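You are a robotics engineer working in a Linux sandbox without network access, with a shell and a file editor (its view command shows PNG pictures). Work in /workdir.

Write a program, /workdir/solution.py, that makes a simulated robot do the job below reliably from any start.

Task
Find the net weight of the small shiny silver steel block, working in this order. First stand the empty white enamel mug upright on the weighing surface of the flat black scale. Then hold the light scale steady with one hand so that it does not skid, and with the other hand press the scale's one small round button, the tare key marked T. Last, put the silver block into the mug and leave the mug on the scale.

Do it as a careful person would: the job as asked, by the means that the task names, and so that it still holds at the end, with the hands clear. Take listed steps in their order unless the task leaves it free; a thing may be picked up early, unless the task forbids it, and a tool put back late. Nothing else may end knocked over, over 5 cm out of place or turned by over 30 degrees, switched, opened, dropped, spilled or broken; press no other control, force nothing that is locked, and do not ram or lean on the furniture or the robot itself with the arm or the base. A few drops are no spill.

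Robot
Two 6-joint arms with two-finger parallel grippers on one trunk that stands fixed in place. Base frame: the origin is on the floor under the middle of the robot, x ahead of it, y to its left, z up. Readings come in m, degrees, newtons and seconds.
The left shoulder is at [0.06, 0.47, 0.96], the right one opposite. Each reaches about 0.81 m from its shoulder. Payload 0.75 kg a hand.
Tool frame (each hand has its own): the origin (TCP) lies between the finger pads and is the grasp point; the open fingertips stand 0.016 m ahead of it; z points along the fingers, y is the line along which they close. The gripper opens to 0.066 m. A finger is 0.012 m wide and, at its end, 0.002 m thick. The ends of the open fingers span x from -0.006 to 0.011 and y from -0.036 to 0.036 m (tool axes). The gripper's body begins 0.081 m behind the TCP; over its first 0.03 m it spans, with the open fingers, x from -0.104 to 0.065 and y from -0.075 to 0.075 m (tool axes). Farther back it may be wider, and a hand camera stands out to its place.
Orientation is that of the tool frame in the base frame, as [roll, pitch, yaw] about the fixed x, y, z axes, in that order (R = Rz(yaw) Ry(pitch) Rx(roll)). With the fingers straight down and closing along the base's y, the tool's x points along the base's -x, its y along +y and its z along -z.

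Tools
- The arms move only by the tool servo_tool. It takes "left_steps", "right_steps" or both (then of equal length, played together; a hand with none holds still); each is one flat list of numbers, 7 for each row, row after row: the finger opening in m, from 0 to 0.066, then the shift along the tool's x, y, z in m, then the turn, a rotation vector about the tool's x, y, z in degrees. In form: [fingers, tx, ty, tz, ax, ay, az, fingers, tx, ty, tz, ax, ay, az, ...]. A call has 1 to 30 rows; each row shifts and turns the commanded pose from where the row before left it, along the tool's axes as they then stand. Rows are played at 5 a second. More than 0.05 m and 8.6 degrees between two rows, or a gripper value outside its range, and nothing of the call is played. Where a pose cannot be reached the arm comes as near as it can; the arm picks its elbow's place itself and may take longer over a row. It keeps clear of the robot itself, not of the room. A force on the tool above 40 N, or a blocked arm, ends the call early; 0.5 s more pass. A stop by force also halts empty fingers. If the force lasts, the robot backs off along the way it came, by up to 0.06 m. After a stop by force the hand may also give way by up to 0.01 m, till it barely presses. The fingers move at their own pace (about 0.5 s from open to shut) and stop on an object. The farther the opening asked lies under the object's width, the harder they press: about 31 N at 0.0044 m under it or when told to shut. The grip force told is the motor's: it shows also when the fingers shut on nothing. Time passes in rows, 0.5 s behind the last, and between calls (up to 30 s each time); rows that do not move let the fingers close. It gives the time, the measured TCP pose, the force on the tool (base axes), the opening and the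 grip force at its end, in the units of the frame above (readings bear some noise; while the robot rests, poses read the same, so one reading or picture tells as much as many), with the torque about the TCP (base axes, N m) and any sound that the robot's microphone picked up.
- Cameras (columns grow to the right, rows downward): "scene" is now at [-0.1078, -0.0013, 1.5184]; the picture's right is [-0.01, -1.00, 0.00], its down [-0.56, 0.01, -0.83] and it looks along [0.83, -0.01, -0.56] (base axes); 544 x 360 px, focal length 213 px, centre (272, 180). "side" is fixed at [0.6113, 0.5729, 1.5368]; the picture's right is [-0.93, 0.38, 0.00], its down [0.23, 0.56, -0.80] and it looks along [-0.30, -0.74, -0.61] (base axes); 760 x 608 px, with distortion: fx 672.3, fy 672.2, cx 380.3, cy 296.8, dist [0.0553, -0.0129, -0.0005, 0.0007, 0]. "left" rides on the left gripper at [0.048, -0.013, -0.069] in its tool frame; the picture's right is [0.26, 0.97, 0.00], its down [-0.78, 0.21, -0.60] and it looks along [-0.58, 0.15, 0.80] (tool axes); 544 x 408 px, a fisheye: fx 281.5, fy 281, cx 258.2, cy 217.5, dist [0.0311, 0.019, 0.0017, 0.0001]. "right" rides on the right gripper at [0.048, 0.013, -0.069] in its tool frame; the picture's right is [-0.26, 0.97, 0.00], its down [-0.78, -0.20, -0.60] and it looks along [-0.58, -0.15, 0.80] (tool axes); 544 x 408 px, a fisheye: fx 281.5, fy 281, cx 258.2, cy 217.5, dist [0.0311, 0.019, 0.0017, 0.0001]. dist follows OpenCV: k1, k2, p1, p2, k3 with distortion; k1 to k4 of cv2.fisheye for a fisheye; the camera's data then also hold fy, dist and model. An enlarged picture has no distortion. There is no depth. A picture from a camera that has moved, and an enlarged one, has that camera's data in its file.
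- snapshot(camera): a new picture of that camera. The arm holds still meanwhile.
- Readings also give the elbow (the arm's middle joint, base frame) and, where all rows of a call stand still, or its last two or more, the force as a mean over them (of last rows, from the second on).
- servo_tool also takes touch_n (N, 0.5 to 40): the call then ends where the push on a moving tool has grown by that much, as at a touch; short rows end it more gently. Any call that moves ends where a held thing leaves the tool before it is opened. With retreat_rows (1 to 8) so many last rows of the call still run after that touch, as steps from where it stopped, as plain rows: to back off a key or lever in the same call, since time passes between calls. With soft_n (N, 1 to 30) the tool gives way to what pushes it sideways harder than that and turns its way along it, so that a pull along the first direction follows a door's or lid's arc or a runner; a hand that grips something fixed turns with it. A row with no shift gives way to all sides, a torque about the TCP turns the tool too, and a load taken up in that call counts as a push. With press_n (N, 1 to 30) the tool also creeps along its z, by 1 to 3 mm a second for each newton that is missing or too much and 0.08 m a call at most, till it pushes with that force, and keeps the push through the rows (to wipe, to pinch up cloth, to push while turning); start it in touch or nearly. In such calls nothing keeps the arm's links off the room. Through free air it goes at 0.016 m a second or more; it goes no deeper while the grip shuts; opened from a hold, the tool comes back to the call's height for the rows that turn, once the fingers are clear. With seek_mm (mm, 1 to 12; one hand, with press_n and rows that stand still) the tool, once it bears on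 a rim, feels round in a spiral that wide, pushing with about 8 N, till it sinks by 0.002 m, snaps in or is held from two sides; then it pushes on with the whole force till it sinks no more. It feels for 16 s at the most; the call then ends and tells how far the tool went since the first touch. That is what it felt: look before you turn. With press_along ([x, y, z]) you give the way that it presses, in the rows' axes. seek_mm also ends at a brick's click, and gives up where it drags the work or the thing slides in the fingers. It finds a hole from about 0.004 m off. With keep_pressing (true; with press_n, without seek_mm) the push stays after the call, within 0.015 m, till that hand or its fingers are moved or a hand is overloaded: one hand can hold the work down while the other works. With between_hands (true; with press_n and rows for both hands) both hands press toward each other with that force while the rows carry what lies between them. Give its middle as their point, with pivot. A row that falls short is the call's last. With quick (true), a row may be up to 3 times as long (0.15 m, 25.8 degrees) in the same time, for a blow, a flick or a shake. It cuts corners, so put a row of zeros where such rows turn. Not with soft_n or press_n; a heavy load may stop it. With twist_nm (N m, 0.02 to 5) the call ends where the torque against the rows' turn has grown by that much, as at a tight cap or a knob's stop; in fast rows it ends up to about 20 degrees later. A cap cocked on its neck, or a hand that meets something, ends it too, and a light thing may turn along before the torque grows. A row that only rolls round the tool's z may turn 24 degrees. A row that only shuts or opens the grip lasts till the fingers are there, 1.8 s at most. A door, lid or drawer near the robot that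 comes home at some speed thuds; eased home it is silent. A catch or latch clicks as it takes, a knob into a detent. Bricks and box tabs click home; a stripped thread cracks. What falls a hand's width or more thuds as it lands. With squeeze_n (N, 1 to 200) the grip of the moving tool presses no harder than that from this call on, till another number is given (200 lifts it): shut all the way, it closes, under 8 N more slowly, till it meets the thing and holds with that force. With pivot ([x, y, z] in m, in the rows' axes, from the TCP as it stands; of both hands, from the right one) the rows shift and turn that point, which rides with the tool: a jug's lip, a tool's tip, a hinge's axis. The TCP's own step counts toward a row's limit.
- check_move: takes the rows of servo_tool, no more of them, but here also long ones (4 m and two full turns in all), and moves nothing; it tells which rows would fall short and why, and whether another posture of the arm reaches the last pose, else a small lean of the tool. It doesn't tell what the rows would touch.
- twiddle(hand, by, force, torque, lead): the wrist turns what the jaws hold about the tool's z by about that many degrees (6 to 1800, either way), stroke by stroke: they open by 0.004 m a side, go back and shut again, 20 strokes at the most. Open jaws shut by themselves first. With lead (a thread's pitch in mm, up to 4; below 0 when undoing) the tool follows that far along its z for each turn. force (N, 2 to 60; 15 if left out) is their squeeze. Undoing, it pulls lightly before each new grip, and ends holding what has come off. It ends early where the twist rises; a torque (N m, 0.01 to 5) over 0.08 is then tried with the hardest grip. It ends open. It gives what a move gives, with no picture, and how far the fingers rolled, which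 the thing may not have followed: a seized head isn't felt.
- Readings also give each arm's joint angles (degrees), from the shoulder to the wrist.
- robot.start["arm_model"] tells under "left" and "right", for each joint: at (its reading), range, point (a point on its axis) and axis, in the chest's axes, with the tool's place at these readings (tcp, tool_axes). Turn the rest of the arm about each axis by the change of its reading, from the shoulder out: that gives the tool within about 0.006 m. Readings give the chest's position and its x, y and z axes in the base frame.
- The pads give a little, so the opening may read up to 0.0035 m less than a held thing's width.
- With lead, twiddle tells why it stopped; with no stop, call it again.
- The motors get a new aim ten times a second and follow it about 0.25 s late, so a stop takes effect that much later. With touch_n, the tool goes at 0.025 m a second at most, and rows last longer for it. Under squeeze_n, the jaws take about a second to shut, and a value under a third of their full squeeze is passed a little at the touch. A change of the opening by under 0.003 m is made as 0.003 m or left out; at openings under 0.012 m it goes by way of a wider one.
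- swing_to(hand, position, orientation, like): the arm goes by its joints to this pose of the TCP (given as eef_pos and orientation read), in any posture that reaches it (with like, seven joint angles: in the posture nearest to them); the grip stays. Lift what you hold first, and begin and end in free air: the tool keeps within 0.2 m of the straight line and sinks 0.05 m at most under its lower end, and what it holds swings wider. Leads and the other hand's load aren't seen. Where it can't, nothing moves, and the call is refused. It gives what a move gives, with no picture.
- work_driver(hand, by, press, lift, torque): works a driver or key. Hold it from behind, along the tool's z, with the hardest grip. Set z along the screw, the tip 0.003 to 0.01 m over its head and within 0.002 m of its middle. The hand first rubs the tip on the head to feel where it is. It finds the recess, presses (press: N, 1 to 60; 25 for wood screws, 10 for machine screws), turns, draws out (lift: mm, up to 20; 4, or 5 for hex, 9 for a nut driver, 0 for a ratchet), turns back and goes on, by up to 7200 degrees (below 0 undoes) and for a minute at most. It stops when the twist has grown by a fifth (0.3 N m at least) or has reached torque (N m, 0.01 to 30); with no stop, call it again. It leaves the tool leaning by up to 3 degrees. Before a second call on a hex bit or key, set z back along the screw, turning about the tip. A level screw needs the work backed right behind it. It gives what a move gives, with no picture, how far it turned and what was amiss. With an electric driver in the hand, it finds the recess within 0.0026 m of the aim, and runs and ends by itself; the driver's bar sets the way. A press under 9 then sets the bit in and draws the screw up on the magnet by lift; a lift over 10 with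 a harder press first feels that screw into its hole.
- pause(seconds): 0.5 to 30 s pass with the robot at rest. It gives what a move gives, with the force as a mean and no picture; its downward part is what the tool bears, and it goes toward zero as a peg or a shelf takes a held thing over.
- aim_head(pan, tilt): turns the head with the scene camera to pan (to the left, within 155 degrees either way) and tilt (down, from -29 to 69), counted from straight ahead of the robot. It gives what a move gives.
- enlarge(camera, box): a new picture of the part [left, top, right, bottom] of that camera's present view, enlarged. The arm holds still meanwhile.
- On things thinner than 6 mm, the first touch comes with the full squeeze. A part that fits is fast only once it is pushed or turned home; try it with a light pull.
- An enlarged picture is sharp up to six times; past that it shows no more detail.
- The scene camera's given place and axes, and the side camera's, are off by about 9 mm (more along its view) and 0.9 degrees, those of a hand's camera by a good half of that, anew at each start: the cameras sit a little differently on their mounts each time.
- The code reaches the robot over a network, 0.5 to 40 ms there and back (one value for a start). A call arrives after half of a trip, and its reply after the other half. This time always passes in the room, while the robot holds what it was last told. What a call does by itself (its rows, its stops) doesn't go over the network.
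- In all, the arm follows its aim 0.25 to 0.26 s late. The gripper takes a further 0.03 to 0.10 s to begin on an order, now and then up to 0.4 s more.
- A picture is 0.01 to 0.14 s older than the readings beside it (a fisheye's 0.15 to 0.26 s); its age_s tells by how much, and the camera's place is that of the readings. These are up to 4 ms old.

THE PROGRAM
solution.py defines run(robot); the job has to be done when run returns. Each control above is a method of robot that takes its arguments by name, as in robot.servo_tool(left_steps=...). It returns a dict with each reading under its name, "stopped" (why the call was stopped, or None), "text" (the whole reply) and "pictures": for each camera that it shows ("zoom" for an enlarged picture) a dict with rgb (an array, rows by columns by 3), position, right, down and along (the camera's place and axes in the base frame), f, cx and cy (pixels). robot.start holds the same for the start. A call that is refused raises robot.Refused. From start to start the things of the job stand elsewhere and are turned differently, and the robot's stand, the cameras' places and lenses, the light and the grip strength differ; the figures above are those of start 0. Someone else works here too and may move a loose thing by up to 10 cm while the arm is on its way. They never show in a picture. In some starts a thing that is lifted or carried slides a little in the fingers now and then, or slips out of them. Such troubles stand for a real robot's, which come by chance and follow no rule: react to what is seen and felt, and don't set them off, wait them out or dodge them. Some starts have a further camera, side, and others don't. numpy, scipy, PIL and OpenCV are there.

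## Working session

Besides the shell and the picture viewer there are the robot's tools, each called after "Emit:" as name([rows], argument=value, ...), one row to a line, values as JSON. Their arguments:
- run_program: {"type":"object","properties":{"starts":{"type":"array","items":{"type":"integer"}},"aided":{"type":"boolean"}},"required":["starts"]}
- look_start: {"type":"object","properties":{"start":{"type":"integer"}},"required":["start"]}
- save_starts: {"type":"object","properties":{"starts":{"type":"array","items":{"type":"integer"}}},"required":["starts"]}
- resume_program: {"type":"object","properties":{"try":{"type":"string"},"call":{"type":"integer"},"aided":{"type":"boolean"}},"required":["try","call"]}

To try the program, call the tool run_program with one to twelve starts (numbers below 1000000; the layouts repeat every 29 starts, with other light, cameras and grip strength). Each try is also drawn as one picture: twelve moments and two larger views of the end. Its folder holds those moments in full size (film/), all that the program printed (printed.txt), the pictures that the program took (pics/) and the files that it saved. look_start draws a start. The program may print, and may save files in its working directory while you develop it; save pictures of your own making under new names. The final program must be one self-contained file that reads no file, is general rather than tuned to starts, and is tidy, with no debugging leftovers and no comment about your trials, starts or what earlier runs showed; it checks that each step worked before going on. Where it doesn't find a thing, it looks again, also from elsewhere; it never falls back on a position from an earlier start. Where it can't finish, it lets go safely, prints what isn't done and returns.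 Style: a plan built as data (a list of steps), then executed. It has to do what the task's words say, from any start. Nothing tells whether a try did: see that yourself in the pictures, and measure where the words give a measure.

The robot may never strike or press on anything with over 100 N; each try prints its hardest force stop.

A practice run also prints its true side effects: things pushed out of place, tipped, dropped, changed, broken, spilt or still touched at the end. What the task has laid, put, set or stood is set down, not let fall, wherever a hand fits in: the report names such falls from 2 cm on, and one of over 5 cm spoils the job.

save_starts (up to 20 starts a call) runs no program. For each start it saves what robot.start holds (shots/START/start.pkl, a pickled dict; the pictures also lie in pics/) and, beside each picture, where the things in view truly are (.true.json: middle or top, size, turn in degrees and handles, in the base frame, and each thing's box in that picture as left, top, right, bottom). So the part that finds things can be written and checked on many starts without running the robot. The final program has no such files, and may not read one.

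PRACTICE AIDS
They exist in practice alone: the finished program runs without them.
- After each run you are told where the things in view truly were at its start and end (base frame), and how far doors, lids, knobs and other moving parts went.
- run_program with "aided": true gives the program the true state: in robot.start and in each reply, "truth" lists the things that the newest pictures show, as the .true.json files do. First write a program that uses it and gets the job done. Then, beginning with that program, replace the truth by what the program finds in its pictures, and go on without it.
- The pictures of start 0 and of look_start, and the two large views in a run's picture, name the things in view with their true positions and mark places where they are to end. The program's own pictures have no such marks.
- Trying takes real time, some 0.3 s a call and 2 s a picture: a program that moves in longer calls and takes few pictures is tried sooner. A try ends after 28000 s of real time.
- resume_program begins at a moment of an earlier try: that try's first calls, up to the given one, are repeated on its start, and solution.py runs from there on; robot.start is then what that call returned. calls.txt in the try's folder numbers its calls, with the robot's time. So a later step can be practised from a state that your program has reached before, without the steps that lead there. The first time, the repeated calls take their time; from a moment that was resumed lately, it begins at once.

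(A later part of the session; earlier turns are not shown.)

View /workdir/runs/052_start1069/film.png

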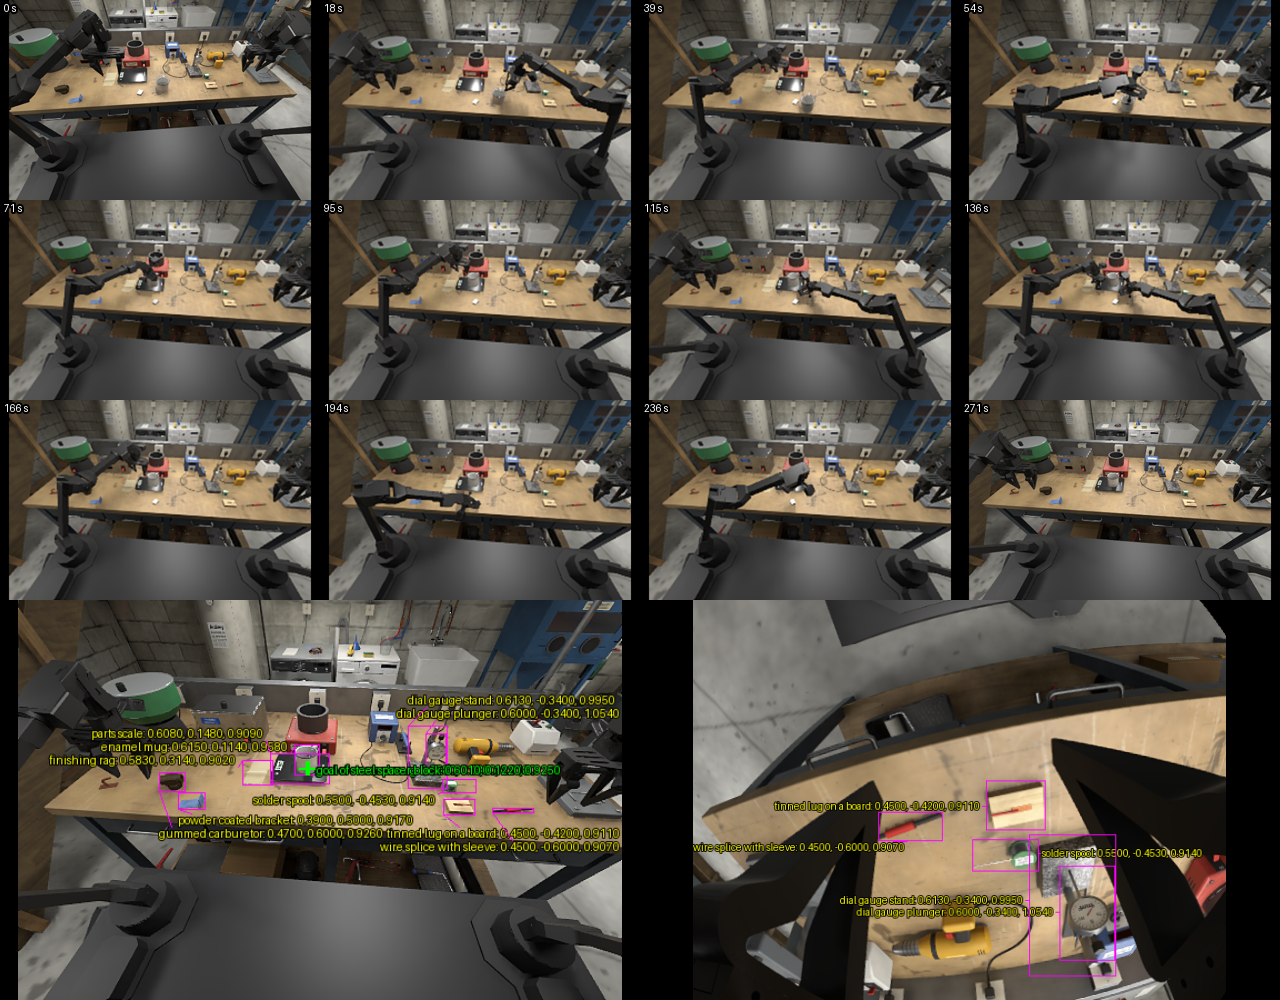

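```bash
cd /workdir && sed -n 560,1120p solution.py
```

```text
    def outstretched(self, pose):
        return self.posture(pose).stretch > EASY_REACH - 0.027

    def strain(self, pose):
        """How near the pose is to the ends of the joints' ranges."""
        command = self.command_for(pose)
        joints = self.posture(command)
        twist, bend, roll = np.abs(np.moveaxis(joints.angles[..., 3:], -1, 0)) / DEG
        roll = np.maximum(roll, np.linalg.norm(self.deflection(command), axis=-1) / DEG)
        return (2 * ramp(joints.stretch, 0.53, FULL_REACH) + 6 * ramp(joints.stretch, EASY_REACH, FULL_REACH - 0.002)
                + ramp(joints.stretch, 0.32, 0.2) + ramp(bend, 105, 122) + ramp(bend, 30, 10)
                + ramp(twist, 40, 100) + ramp(roll, 90, 165))

    def effort(self, pose, hover):
        """The strain in the pose and on the way in to it."""
        return 0.7 * self.strain(pose) + 0.5 * self.strain(backed_off(pose, hover))

    def shape(self, pose, opening):
        """Points on the fingers, and on the rest of the hand and the forearm."""
        joints = self.posture(pose)
        line = np.moveaxis(np.linspace(joints.wrist, joints.elbow, 7), 0, -2)
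        forearm = [line + 0.035 * side[..., None, :] for side in (UP, -UP, joints.axes[..., 1], -joints.axes[..., 1])]
        rest = np.concatenate([pose(HAND_BODIES[self.side]), *forearm], axis=-2)
        return pose(finger_points(opening).reshape(-1, 3)), rest

    # Looking.

    def calibrate(self, picture):
        if self.width > WIDE - 0.002 and self.mount.share < 0.9:
            self.mount = max(self.mount, fit_mount(picture, self.mount.pose, self.width), key=lambda f: f.count)

    def view(self):
        self.take(self.robot.pause(seconds=0.5))
        picture = self.robot.snapshot(camera=self.side)["pictures"][self.side]
        self.calibrate(picture)
        view = View(picture, self.camera)
        for finger in finger_points(self.width):
            view.hide(self.pose(finger))
        return view

    def lean_doubt(self):
        axes = self.posture(self.reading).axes
        return np.sqrt(np.diag(axes @ self.doubt @ axes.T)[:2].max()) + 0.3 * DEG

    def learn_lean(self, seen, yaw):
        """Updates the joint offsets from the fit of a level thing of known yaw; slanted sights count less."""
        axes = self.posture(self.reading).axes
        slant = np.sin(angle_between(unit(self.camera.p - seen.pose.p), UP))
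        noise = 2 * seen.covariance[3:, 3:] + np.diag(np.array([0.3, 0.3, 1.5]) * DEG + 1.5 * DEG * slant ** 2) ** 2
        gain = self.doubt @ axes.T @ np.linalg.inv(axes @ self.doubt @ axes.T + noise)
        self.offsets += gain @ turn_of(turn(UP * yaw) @ seen.pose.R.T)
        self.doubt -= gain @ axes @ self.doubt

    # Moving.

    def between(self, start, goal, pace):
        """Commands from start to goal, at most pace and 7 degrees apart."""
        def at(parts):
            places = start.p + parts[:, None] * (goal.p - start.p)
            turns = self.deflection(start) + parts[:, None] * (self.deflection(goal) - self.deflection(start))
            reach = np.interp(parts, [0, 1], [self.posture(end).stretch for end in (start, goal)])
            poses = Pose(places, self.neutral(places) @ turn(turns))
            return self.within_bend(self.within_reach(poses, np.maximum(reach, EASY_REACH)))

        parts = np.linspace(0, 1, 101)
        fine = at(parts)
        moves = np.linalg.norm(np.diff(fine.p, axis=0), axis=1) / pace
        turns = np.linalg.norm(turn_of(fine.R[1:] @ np.swapaxes(fine.R[:-1], 1, 2)), axis=1) / (7 * DEG)
        effort = np.cumsum([0, *np.maximum(moves, turns) + 1e-9])
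        return list(at(np.interp(np.linspace(0, effort[-1], int(effort[-1]) + 2)[1:], effort, parts)))

    def joint_by_joint(self, goal):
        """Commands to the goal in which the shoulder and the elbow first both lift and then both lower."""
        start = self.posture(self.aim)
        now, end = start.angles[1:3], self.posture(goal).angles[1:3]
        top, slack = np.minimum(now, end), np.array([2, 0.7]) * DEG
        stations, commands = [now, now - slack, top - slack, top, end], []
        for first, last in zip(stations, stations[1:]):
            for joints in [*np.linspace(first, last, int(np.abs(last - first).max() / DEG) + 2)[1:], last, last]:
                wrist = self.posture(self.pose_at([start.angles[0], *joints, *start.angles[3:]])).wrist
                commands.append(self.aim.shifted(wrist - start.wrist))
        return commands + self.between(commands[-1], goal, 0.02)

    def play(self, commands, **options):
        """Plays the commands.

        Where the shoulder and the elbow of an outstretched arm turn against each other, their friction can read as
        an overload; the arm then goes on joint by joint.
        """
        stops = 0
        while commands:
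            batch, rows = commands[:30], []
            for before, command in zip([self.aim, *batch], batch):
                step = before.inverse() * command
                rows += [np.clip(self.opening, 0, WIDE), *step.p, *turn_of(step.R) / DEG]
            reply = self.robot.servo_tool(**{self.side + "_steps": [float(v) for v in rows]}, **options)
            self.take(reply)
            fell_short = "out of reach" in reply["text"] and batch[-1] is not self.aim
            if not (reply["stopped"] or fell_short):
                self.aim, commands = batch[-1], commands[30:]
                continue
            self.aim, stops, by_force = self.reading, stops + 1, "force" in (reply["stopped"] or "")
            if by_force or fell_short:
                self.swing(self.within_bend(self.reading.shifted(0.012 * UP)), reply[self.side + "_joint angles"])
            if stops > 2 or not (by_force and self.outstretched(self.reading)):
                raise Setback(f"the {self.side} arm was stopped: {reply['stopped'] or 'out of reach'}")
            nearest = np.argmin([np.linalg.norm(command.p - self.aim.p) for command in batch])
            goal, *rest = list(dropwhile(self.outstretched, commands[nearest + 1:])) or commands[-1:]
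            commands = self.joint_by_joint(goal) + rest

    def swing(self, command, like):
        """Sets the command outright; after a stop it is known only roughly, as the arm has sagged since."""
        angles = Rotation.from_matrix(command.R).as_euler("xyz", degrees=True).tolist()
        self.take(self.robot.swing_to(hand=self.side, position=command.p.tolist(), orientation=angles, like=like))
        self.aim = command

    def go(self, *stations, pace=0.04):
        """Moves the command through the stations, with a short halt at each so as not to cut corners."""
        commands = []
        for station in stations:
            commands += commands[-1:] * 2 + self.between((commands or [self.aim])[-1], station, pace)
        self.play(commands)

    def raised(self, pose):
        lowest = min(points[:, 2].min() for points in self.shape(pose, WIDE))
        return self.within_reach(pose.shifted(UP * max(TRAVEL_Z - lowest, 0)), EASY_REACH)

    def travel(self, goal, opening=None, pace=0.04):
        """Goes up, across above everything and down to the goal."""
        self.opening = self.opening if opening is None else opening
        self.go(self.raised(self.aim), self.raised(self.command_for(goal)), pace=pace)
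        self.nudge(goal, pace)

    def nudge(self, goal, pace=0.012):
        """Moves to a near goal, allowing for how each soft joint trails its command in the way that it has to turn."""
        goal = self.within_reach(self.command_for(goal))
        wanted, now, aimed = (self.posture(pose).angles for pose in (goal, self.reading, self.aim))
        lag, lever = aimed - now, apart(self.reading.p, self.shoulder)
        forward = np.maximum(lag, np.array([0.1, -0.5, 0, 0.1, 0.1, 0.1]) * DEG)
        backward = np.minimum(lag, np.array([-0.1, -3.3 * lever, -0.7, -0.1, -0.2, -0.1]) * DEG)
        lag = np.select([wanted - now > 0.1 * DEG, wanted - now < -0.1 * DEG], [forward, backward], lag)
        taut = self.between(self.aim, self.pose_at(now + lag), 0.04)
        self.play(taut + self.between(taut[-1], self.pose_at(wanted + lag), pace))

    def settle(self):
        """Centres the command in the play of the joints' friction, so that the arm does not creep."""
        lag = np.array([0, -0.2 - 2 * apart(self.reading.p, self.shoulder), -0.4, 0, 0, 0]) * DEG
        self.go(self.pose_at(self.posture(self.reading).angles + lag))

    @property
    def bearing_on(self):
        """How far the hand is above its command; it hangs below it unless something bears it."""
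        return self.reading.p[2] - self.aim.p[2]

    def height_over(self, goal):
        return (self.pose(TIP) - goal(TIP))[2]

    def approach(self, goal, stages=(0.025, 0.01, 0.003, 0)):
        """Creeps down to the goal until it is there or touches something; returns the height that it lacks."""
        climb = (backed_off(goal, 1).p - goal.p)[2]
        for stage in stages:
            for _ in range(2 if stage else 5):
                way = self.height_over(goal) / climb
                station = backed_off(goal, np.clip(way, -0.003, stage or max(way - 0.004, 0)))
                if np.linalg.norm(station(TIP) - self.pose(TIP)) < 0.0015 + 0.25 * stage or self.bearing_on > 0.003:
                    break
                self.nudge(station)
        return self.height_over(goal)

    def press(self, goal, depth, until_click=False):
        """Goes down on the goal in small steps until the command lies that deep under the hand; tells of a click."""
        clicks, height = self.clicks, np.inf
        for _ in range(20):
            if self.bearing_on > depth or (until_click and self.clicks > clicks):
                return self.clicks > clicks
            sinking, height = self.height_over(goal) < height - 0.0015, self.height_over(goal)
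            if height < -0.011:
                break
            aside = (goal(TIP) - self.pose(TIP)) * [1, 1, 0] * (sinking and self.bearing_on < 0)
            self.nudge(self.pose.shifted(unit(aside) * max(np.linalg.norm(aside) - 0.002, 0) - 0.003 * UP), pace=0.002)
        raise Setback(f"the {self.side} hand found nothing to press on")

    def grip(self, opening, squeeze=FULL_SQUEEZE):
        options = {} if squeeze == self.squeeze else {"squeeze_n": squeeze}
        self.opening, self.squeeze = opening, squeeze
        self.play([self.aim] * (3 if squeeze == FULL_SQUEEZE else 7), **options)

    def let_go(self):
        self.grip(min(self.width + 0.024, WIDE))

    @property
    def parked(self):
        return self.aim is self.home

    def park(self):
        """Withdraws to beside the shoulder, where the head's view of the bench is free."""
        if self.parked:
            return
        if self.aim.p[2] < TRAVEL_Z + 0.05:
            self.nudge(backed_off(self.pose, 0.05))
            self.go(self.raised(self.aim))
            self.opening = WIDE
            self.go(self.home)
        self.swing(self.home, like=[0, 0, 0, 70, 0, 110, 0])


# ------------------------------------------------------------------------------------------- bench

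HOVER, MUG_HOVER = 0.045, 0.08
GRID_STEP = 0.01
GRID = BENCH_Z * UP + lattice(*(np.arange(*span, GRID_STEP) for span in ((0.2, 0.85), (-0.55, 0.6), (0, 0.3))))

Choice = namedtuple("Choice", "cost index")


def least(costs, count):
    """The indices of the least finite costs, that many at most."""
    return np.argsort(costs)[:min(count, np.isfinite(costs).sum())]


class Bench:
    """What is known of the things on the bench, as the hand that last looked at the scale sees it."""

    def __init__(self):
        self.poses, self.kinds = {}, {"scale": SCALE, "mug": MUG}
        self.end_evidence = 0.0
        self.grid_corner = GRID[0, 0, 0]
        self.to_clutter = self.to_bare_edge = np.ones(GRID.shape[:3])

    @property
    def z(self):
        return self.poses["scale"].p[2] - SCALE_SIZE[2] if "scale" in self.poses else BENCH_Z

    def shift(self, by):
        self.poses = {name: pose.shifted(by) for name, pose in self.poses.items()}
        self.grid_corner = self.grid_corner + by

    def without(self, name):
        rest = copy(self)
        rest.poses = {other: pose for other, pose in self.poses.items() if other != name}
        return rest

    def on_scale(self, places):
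        return (np.abs(self.poses["scale"].inverse()(places)[..., :2]) < SCALE_SIZE[:2] / 2).all(axis=-1)

    def ground(self, place):
        """The height of what a thing at this place stands on."""
        return self.z + SCALE_SIZE[2] * self.on_scale(place)

    def masked(self, view, *names):
        """A copy of the view that leaves out these things."""
        view = view.copy()
        for name in self.poses.keys() & names:
            outline, height = self.kinds[name].edges[0], self.kinds[name].size[2]
            top = self.poses[name](outline.points + 0.004 * outline.outward)
            view.hide(np.vstack([top + 0.003 * UP, top - height * self.poses[name].R[:, 2]]))
            if name == "mug":
                view.hide(self.poses[name](box_points((0.04, -0.013, -0.07), (0.08, 0.013, -0.005))))
        return view

    def hide_overhang(self, view):
        """Leaves out the parts of the scale's outline that have no bare top beside them."""
        outline = SCALE.edges[0]
        beside = self.poses["scale"](outline.points + 0.008 * outline.outward)
        for point in beside[self.lookup(self.to_bare_edge, beside) == 0]:
            view.hide(point + 0.015 * CORNERS)

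    def right_way_round(self, view, scale):
        """The scale's pose with the display at the end that this and all earlier pictures speak for."""
        ends = [scale, scale * level((0, 0, 0), np.pi)]
        if "scale" in self.poses and np.cos(scale.yaw - self.poses["scale"].yaw) < 0:
            ends.reverse()
        total = self.end_evidence + display_evidence(view, ends[0]) - display_evidence(view, ends[1])
        self.end_evidence = abs(total)
        return ends[int(total < 0)]

    def map_clutter(self, view):
        """Takes as clutter whatever could stand, from the bench up, behind the bulky things in the view."""
        mark_bench(view)
        cells = GRID.reshape(len(GRID), -1, 3)
        bulky, bare = (view.at(name, cells).reshape(GRID.shape[:3]) > 0.5 for name in ("bulky", "bare"))
        standing = np.cumprod(bulky, axis=2).astype(bool)
        standing[-1, -1] = True
        self.grid_corner = GRID[0, 0, 0]
        self.to_clutter = GRID_STEP * distance_transform_edt(~standing)
        self.to_bare_edge = GRID_STEP * distance_transform_edt(bare[:, :, :1])

    def lookup(self, table, points):
        cells = np.moveaxis((points - self.grid_corner) / GRID_STEP, -1, 0)
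        return map_coordinates(table, cells, order=1, mode="nearest")

    def clutter_gap(self, points):
        return self.lookup(self.to_clutter, points)

    def distances(self, points):
        """How far the points are from each of the things."""
< truncated lines 297-311 >
...urn 5 * np.maximum(1 - self.distances(np.linspace(target, cameras, 12))["mug"].min(axis=0) / 0.03, 0)

    def crowding(self, arm, poses, opening, touched=(), other=None, doubt=0.0):
        """The cost of how near the arm comes to things, which may lie off by doubt, in the poses and on its way."""
        stages = (poses, backed_off(poses, HOVER), arm.within_reach(poses.shifted(0.09 * UP), EASY_REACH))
        fingers, rest = map(np.hstack, zip(*(arm.shape(stage, opening) for stage in stages)))
        cost = np.zeros(len(poses.p))
        for points, comfort, exempt in ((fingers, 0.012, ("bench", *touched)), (rest, 0.025, ())):
            for name, distance in self.distances(points).items():
                if name not in exempt:
                    room = comfort / 2 if name == "bench" else comfort
                    cost += 5 * ramp(distance.min(axis=1) - doubt, room, room / 7)
            overlap = np.maximum(1 - self.clutter_gap(points) / (comfort + 0.015), 0) ** 2
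            cost += 6 * overlap.max(axis=1) + 30 * overlap.mean(axis=1)
            if other is not None:
                gap = cKDTree(other).query(points, distance_upper_bound=0.08)[0].min(axis=1)
                cost += 4 * ramp(gap.clip(0, 1), 0.07, 0.025)
        return cost

    def cheapest(self, arm, poses, cost, opening, hover=HOVER, watch=None, **surroundings):
        """The pose with the least sum of the given cost, the arm's strain, its camera's blindness and its crowding."""
        cost = cost + arm.effort(poses, hover) + self.blindness(backed_off(poses, hover)(arm.mount.pose.p), watch)
        order = least(cost, len(cost))
        best = Choice(np.inf, 0)
        for first in range(0, len(order), 150):
            chunk = order[first:first + 150]
            if cost[chunk[0]] >= best.cost:
                break
            total = cost[chunk] + self.crowding(arm, poses[chunk], opening, **surroundings)
            best = min(best, Choice(total.min(), chunk[total.argmin()]))
        return best


# ---------------------------------------------------------------------------------------- planning

HEADINGS = np.arange(0, 360, 10) * DEG
RELEASE_PLAY = 0.006
LAST_RESORT = 20  # a move that costs this much is made only if a hand-over doesn't help
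SLIM = 0.03  # stands for the opening of fingers that come down shut
LEANING_REACH = 0.75  # from the shoulder to the fingertips, as seen from above
MARGIN_SPOTS = box_points(SCALE_MARGIN - [0.012, 0.011, 0], SCALE_MARGIN + [0.012, 0.011, 0], (3, 3, 1))

# Grips are tool poses in the frame of the thing that they hold. A move's goal is a tool pose in the frame of
# the scale, or of the mug where the block goes into it. Holds, presses and pushes are in the scale's frame too.
Grips = namedtuple("Grips", "poses widths opening cost")
Move = namedtuple("Move", "cost arm grip width opening goal")
Tare = namedtuple("Tare", "cost holder hold pinched presser press")
Push = namedtuple("Push", "cost start way")


def plan_view(bench, arm, target, distance, shunned):
    """A pose from which the hand's camera sees the target steeply, and not as from the shunned places; or None."""
    heading, pitch, slant, farther = combinations(HEADINGS[::2], np.arange(-20, 61, 10) * DEG,
                                                  np.array([15, 22, 29]) * DEG, [1, 1.25, 1.6, 2.1])
    sight = np.column_stack([-np.sin(slant), 0 * slant, np.cos(slant)])
    poses = anchored(attitude(heading, pitch), arm.mount.pose.p + sight * distance * farther[:, None], target)
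    sides = unit(poses(arm.mount.pose.p) - target)
    cost = 8 * ramp(angle_between(sides, UP), 0, 75 * DEG) + 1.5 * (farther - 1)
    cost += ramp(poses.p[:, 2], target[2] + 0.08, target[2] + 0.04)
    for place in shunned:
        cost += 12 * np.maximum(1 - angle_between(sides, unit(place - target)) / (40 * DEG), 0)
    choice = bench.cheapest(arm, poses, cost, WIDE, hover=0, watch=target, doubt=0.02)
    return poses[choice.index] if choice.cost < np.inf else None


def rim_grips():
    """Pinches of the mug's wall, with the part of the fingers below the rim centred on the tangent.

    The most slanted ones reach farthest, but take less of the wall.
    """
    heading, pitch, side = combinations(HEADINGS, np.array([-24, -12, 0, 12, 22, 30, 37, 50]) * DEG, [1, -1])
    R, far = attitude(heading, pitch), pitch > 40 * DEG
    depth = np.where(far, 0.016, 0.022)[:, None]
    tips = 0.04 * side[:, None] * R[..., 1] + (depth * np.tan(pitch)[:, None] - 0.0024) * ray(heading) - depth * UP
    return Grips(anchored(R, TIP, tips), np.full(len(R), 0.006), 0.044, (pitch / (30 * DEG)) ** 2 + LAST_RESORT * far)


def block_grips(size):
    """Grips across the block; slanted ones let it hang lower than the fingers later on."""
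    quarter, pitch = combinations(np.arange(4), np.array([-40, -25, 0, 25, 38, 50]) * DEG)
    heading, slant = quarter * np.pi / 2, np.sin(pitch)
    tips = -0.004 * slant[:, None] * ray(heading) + (0.005 * np.abs(slant) - 0.012)[:, None] * UP
    widths, opening = size[1 - quarter % 2], min(size[1] + 0.028, WIDE)
    return Grips(anchored(attitude(heading, pitch), TIP, tips), widths, opening, 60 * (widths - size[1]))


def usable_grips(bench, arm, name):
    """The grips by which the arm can take a thing, with all that they cost."""
    grips = rim_grips() if name == "mug" else block_grips(bench.kinds[name].size)
    poses = bench.poses[name] * grips.poses
    cost = grips.cost + arm.effort(poses, HOVER)
    usable = np.isfinite(cost)
    if usable.any():
        touched = [name, "scale"] if bench.on_scale(bench.poses[name].p) else [name]
        cost[usable] += bench.crowding(arm, poses[usable], grips.opening, touched)
    usable = np.isfinite(cost)
    return Grips(grips.poses[usable], grips.widths[usable], grips.opening, cost[usable])


def plan_move(bench, arm, name, spots, spot_cost, taker=None):
    """The best way for the arm to take a thing and stand it on one of the spots.

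    The mug's handle is kept out of the way; the block is left oblique to its taker, who then has the most grips.
    """
    grips = usable_grips(bench, arm, name)
    slants = grips.poses.R[:, 2, 0].round(2)
    shortlist = [i for slant in np.unique(slants) for i in least(np.where(slants == slant, grips.cost, np.inf), 6)]
    grip, spot, yaw = combinations(shortlist, least(spot_cost, 30), HEADINGS)
    if not len(grip):
        return Move(np.inf, arm, *[None] * 4)
    R = turn(UP * yaw[:, None])
    tops = spots[spot] + UP * bench.kinds[name].size[2]
    goals = Pose(tops + (R @ grips.poses.p[grip][..., None])[..., 0], R @ grips.poses.R[grip])
    cost, rest = grips.cost[grip] + spot_cost[spot], bench.without(name)
    if name == "mug":
        handles = tops + 0.075 * ray(yaw) - 0.05 * UP
        cost += 2 * ramp(apart(handles, bench.poses["scale"](SCALE_KEY)), 0.12, 0)
        cost += 3 * ramp(np.minimum(rest.clutter_gap(handles), 0.03), 0.03, -0.001)
    else:
        cost += 3 * np.cos(2 * (yaw - bearing(tops - taker.shoulder))) ** 2
    cost, i = rest.cheapest(arm, goals, cost, grips.opening)
    goal = bench.poses["scale"].inverse() * goals[i]
    return Move(cost, arm, grips.poses[grip[i]], grips.widths[grip[i]], grips.opening, goal)


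def plan_mug_to_pan(bench, arm):
    """The mug goes near the middle of the pan, drawn away from the key if a hand has to reach past it."""
    scale, away = bench.poses["scale"], unit((SCALE_PAN - SCALE_KEY) * [1, 1, 0])
    radius, angle = combinations([0, 0.01, 0.018], bearing(away) + np.arange(0, 360, 45) * DEG)
    offsets = np.unique(radius[:, None] * ray(angle), axis=0)
    to_key, to_pan = min((apart(scale(SCALE_KEY), at), apart(scale(SCALE_PAN), at)) for at in SHOULDERS.values())
    ideal = 0.018 * away * (to_key > to_pan + 0.03)
    return plan_move(bench, arm, "mug", scale(SCALE_PAN + offsets), 1.5 * (apart(offsets, ideal) / 0.019) ** 2)


def plan_hand_over(bench, arm, name, taker):
    """A move of the thing to a free spot where the other arm reaches it well; the mug may wait on the scale."""
    spots = GRID[::2, ::2, 0].reshape(-1, 3) - GRID[0, 0, 0] + bench.grid_corner
    radius = bench.kinds[name].size[0] / 2
    cost = 3 * ramp(bench.lookup(bench.to_bare_edge, spots) - radius, 0.04, 0.0)
    for other, distance in bench.without(name).distances(spots + 0.01 * UP).items():
        if other != "bench":
            cost += 3 * ramp(distance - radius, 0.04, 0.012)
    if name == "mug":
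        local = box_points([-0.036, -0.055, 0], [0.036, 0.061, 0], (5, 7, 1))
        spots = np.vstack([spots, bench.poses["scale"](local)])
        cost = np.append(cost, 1 + ramp(apart(local, SCALE_KEY) - radius, 0.05, 0.025))
    cost += 2.4 * ramp(apart(spots, arm.shoulder), 0.5, 0.72) + 8 * ramp(apart(spots, taker.shoulder), 0.55, 0.7)
    cost += ramp(apart(spots, bench.poses[name].p), 0.04, 0.02)
    return plan_move(bench, arm, name, spots, cost, taker)


def lowest_fit(grip, width, size, pitch):
    """The tool's place, from the middle of the rim, that brings a held block lowest into the mug at heading nil."""
    R = attitude(0.0, pitch)
    fingers = finger_points(width + RELEASE_PLAY, 50).reshape(-1, 3) @ R.T
    block = grip.inverse()(box_points(-size / [2, 2, 1], size * [0.5, 0.5, 0])) @ R.T
    way_out = backed_off(Pose(R=R), 1).p
    for rim in np.arange(block[:, 2].min() + MUG_DEPTH - 0.004, block[:, 2].mean(), -0.002):
        inside = np.vstack([fingers[fingers[:, 2] < rim], block])
        entering = inside + np.maximum(rim - inside[:, 2:], 0) * way_out / way_out[2]
        middle, radius = cv2.minEnclosingCircle(np.vstack([inside, entering])[:, :2].astype(np.float32))
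        if radius < MUG_INNER - 0.0015:
            return -np.array([*middle, rim]), MUG_DEPTH - rim + block[:, 2].mean() - BLOCK_SIZES[0][2] / 2
    return 0 * UP, np.inf


def plan_block_to_mug(bench, arm):
    """The grip on the block and the pose in the mug that leave it the least way to fall."""
    grips, pitches = usable_grips(bench, arm, "block"), np.arange(-32, 41, 8) * DEG
    if not len(grips.cost):
        return Move(np.inf, arm, *[None] * 4)
    fits = [lowest_fit(grip, width, bench.kinds["block"].size, pitch)
            for grip, width in zip(grips.poses, grips.widths) for pitch in pitches]
    grip, pitch, heading = combinations(np.arange(len(grips.cost)), pitches, HEADINGS)
    places, falls = (np.repeat(values, len(HEADINGS), axis=0) for values in zip(*fits))
    places = (turn(UP * heading[:, None]) @ places[..., None])[..., 0]
    goals = Pose(bench.poses["mug"].p + places, attitude(heading, pitch))
    cost = grips.cost[grip] + 15 * ramp(falls, 0.015, 0.0735) + LAST_RESORT * (falls > 0.052)
    cost, i = bench.without("block").cheapest(arm, goals, cost, 0.03, hover=MUG_HOVER, touched=["mug"])
    goal = bench.poses["mug"].inverse() * goals[i]
    return Move(cost, arm, grips.poses[grip[i]], grips.widths[grip[i]], grips.opening, goal)


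def fingertip_poses(points, banks):
    """Poses with the lowest edge of the shut fingers at each of the points, and the cost of their lean."""
    pitches = np.array([-30, -20, -10, 0, 10, 20, 30, 38, 45, 51, 56, 60]) * DEG
    point, heading, pitch, bank = combinations(np.arange(len(points)), HEADINGS, pitches, banks)
    R = attitude(heading, pitch, bank)
    edges = TIP + np.clip(pitch / (10 * DEG), -1, 1)[:, None] * [0.005, 0, 0]
    return anchored(R, edges, points[point]), 3 * ramp(angle_between(R[..., 2], -UP), 0, 62 * DEG), points[point]


def margin_holds():
    """Fingertips pressed on the margin beside the display, where nothing is weighed, grouped by their lean."""
    poses, cost, points = fingertip_poses(MARGIN_SPOTS, [0])
    cost += ramp(apart(points, SCALE_MARGIN), 0, 0.017)
    sector = np.round(bearing(poses.R[..., 2]) / (45 * DEG)) % 8
    return [(poses[sector == k], cost[sector == k], False) for k in range(8)]


def corner_holds():
    """Pinches across each corner of the scale's plate; they are less firm, but do not weigh on it either."""
    skew, pitch = combinations(np.arange(-20, 21, 5) * DEG, np.arange(0, 57, 8) * DEG)
    cut = ray(45 * DEG - skew)
    d = (0.011 - 0.01 * np.sin(pitch)) / (np.cos(pitch) + 0.379 * np.sin(pitch))
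    touch = np.column_stack([-0.0014 - 0.379 * d, 0 * d, TIP[2] - d])
    cost = 5 + 2 * (skew / (20 * DEG)) ** 2 + (pitch / (50 * DEG)) ** 2
    return [(anchored(attitude(bearing(-signs * cut[:, [1, 0, 2]]), pitch), touch,
                      signs * (SCALE_SIZE / 2 - 0.001 - 0.0235 * cut) - 0.002 * UP), cost, True) for signs in CORNERS]


def plan_tare(bench, holder, presser):
    """The best way for one hand to hold the scale and for the other to get at the key."""
    scale = bench.poses["scale"]
    at_key = {"watch": scale(SCALE_KEY), "touched": ["scale"]}
    presses, press_cost, _ = fingertip_poses(SCALE_KEY[None], np.arange(-30, 31, 15) * DEG)
    alone = bench.cheapest(presser, scale * presses, press_cost, SLIM, **at_key).cost
    best = Tare(np.inf, holder, None, False, presser, None)
    for holds, cost, pinched in margin_holds() + corner_holds():
        opening = WIDE if pinched else SLIM
        if cost.min() + alone < best.cost:
            hold = bench.cheapest(holder, scale * holds, cost, opening, touched=["scale"])
            if hold.cost + alone < best.cost:
                other = np.vstack(holder.shape(scale * holds[hold.index], opening))
                press = bench.cheapest(presser, scale * presses, press_cost, SLIM, other=other, **at_key)
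                total = hold.cost + press.cost
                if total < best.cost:
                    best = Tare(total, holder, holds[hold.index], pinched, presser, presses[press.index])
    return best


def way_into_reach(bench, arm):
    """The way from the nearest place where the arm could hold or press the scale to the end of its reach."""
    places = bench.poses["scale"](np.vstack([SCALE_KEY, MARGIN_SPOTS, CORNERS * (SCALE_SIZE / 2 - 0.015)]))
    nearest = places[apart(places, arm.shoulder).argmin()]
    return apart(nearest, arm.shoulder) - LEANING_REACH, ray(bearing(arm.shoulder - nearest))


def plan_push(bench, arm, taker):
    """A short push on the middle of one of the scale's sides that brings it within the taker's reach."""
    scale, (lack, direction) = bench.poses["scale"], way_into_reach(bench, taker)
    rest, best = bench.without("scale"), Push(np.inf, None, None)
    for inward in ray(np.arange(4) * 90 * DEG):
        gain = direction @ scale.R @ inward
        if gain > 0.5:
            way = inward * np.clip(lack / gain + 0.015, 0.01, 0.04)
            outline = scale(SCALE.edges[0].points + way - 0.005 * UP)
            room = min(distance.min() for distance in rest.distances(outline).values())
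            poses, cost, _ = fingertip_poses((-inward * (SCALE_SIZE / 2 + 0.022) - 0.012 * UP)[None], [0])
            cost += 10 * (1 - gain) + 5 * ramp(room, 0.008, 0) + 5 * ramp(rest.clutter_gap(outline).min(), 0.01, -0.005)
```

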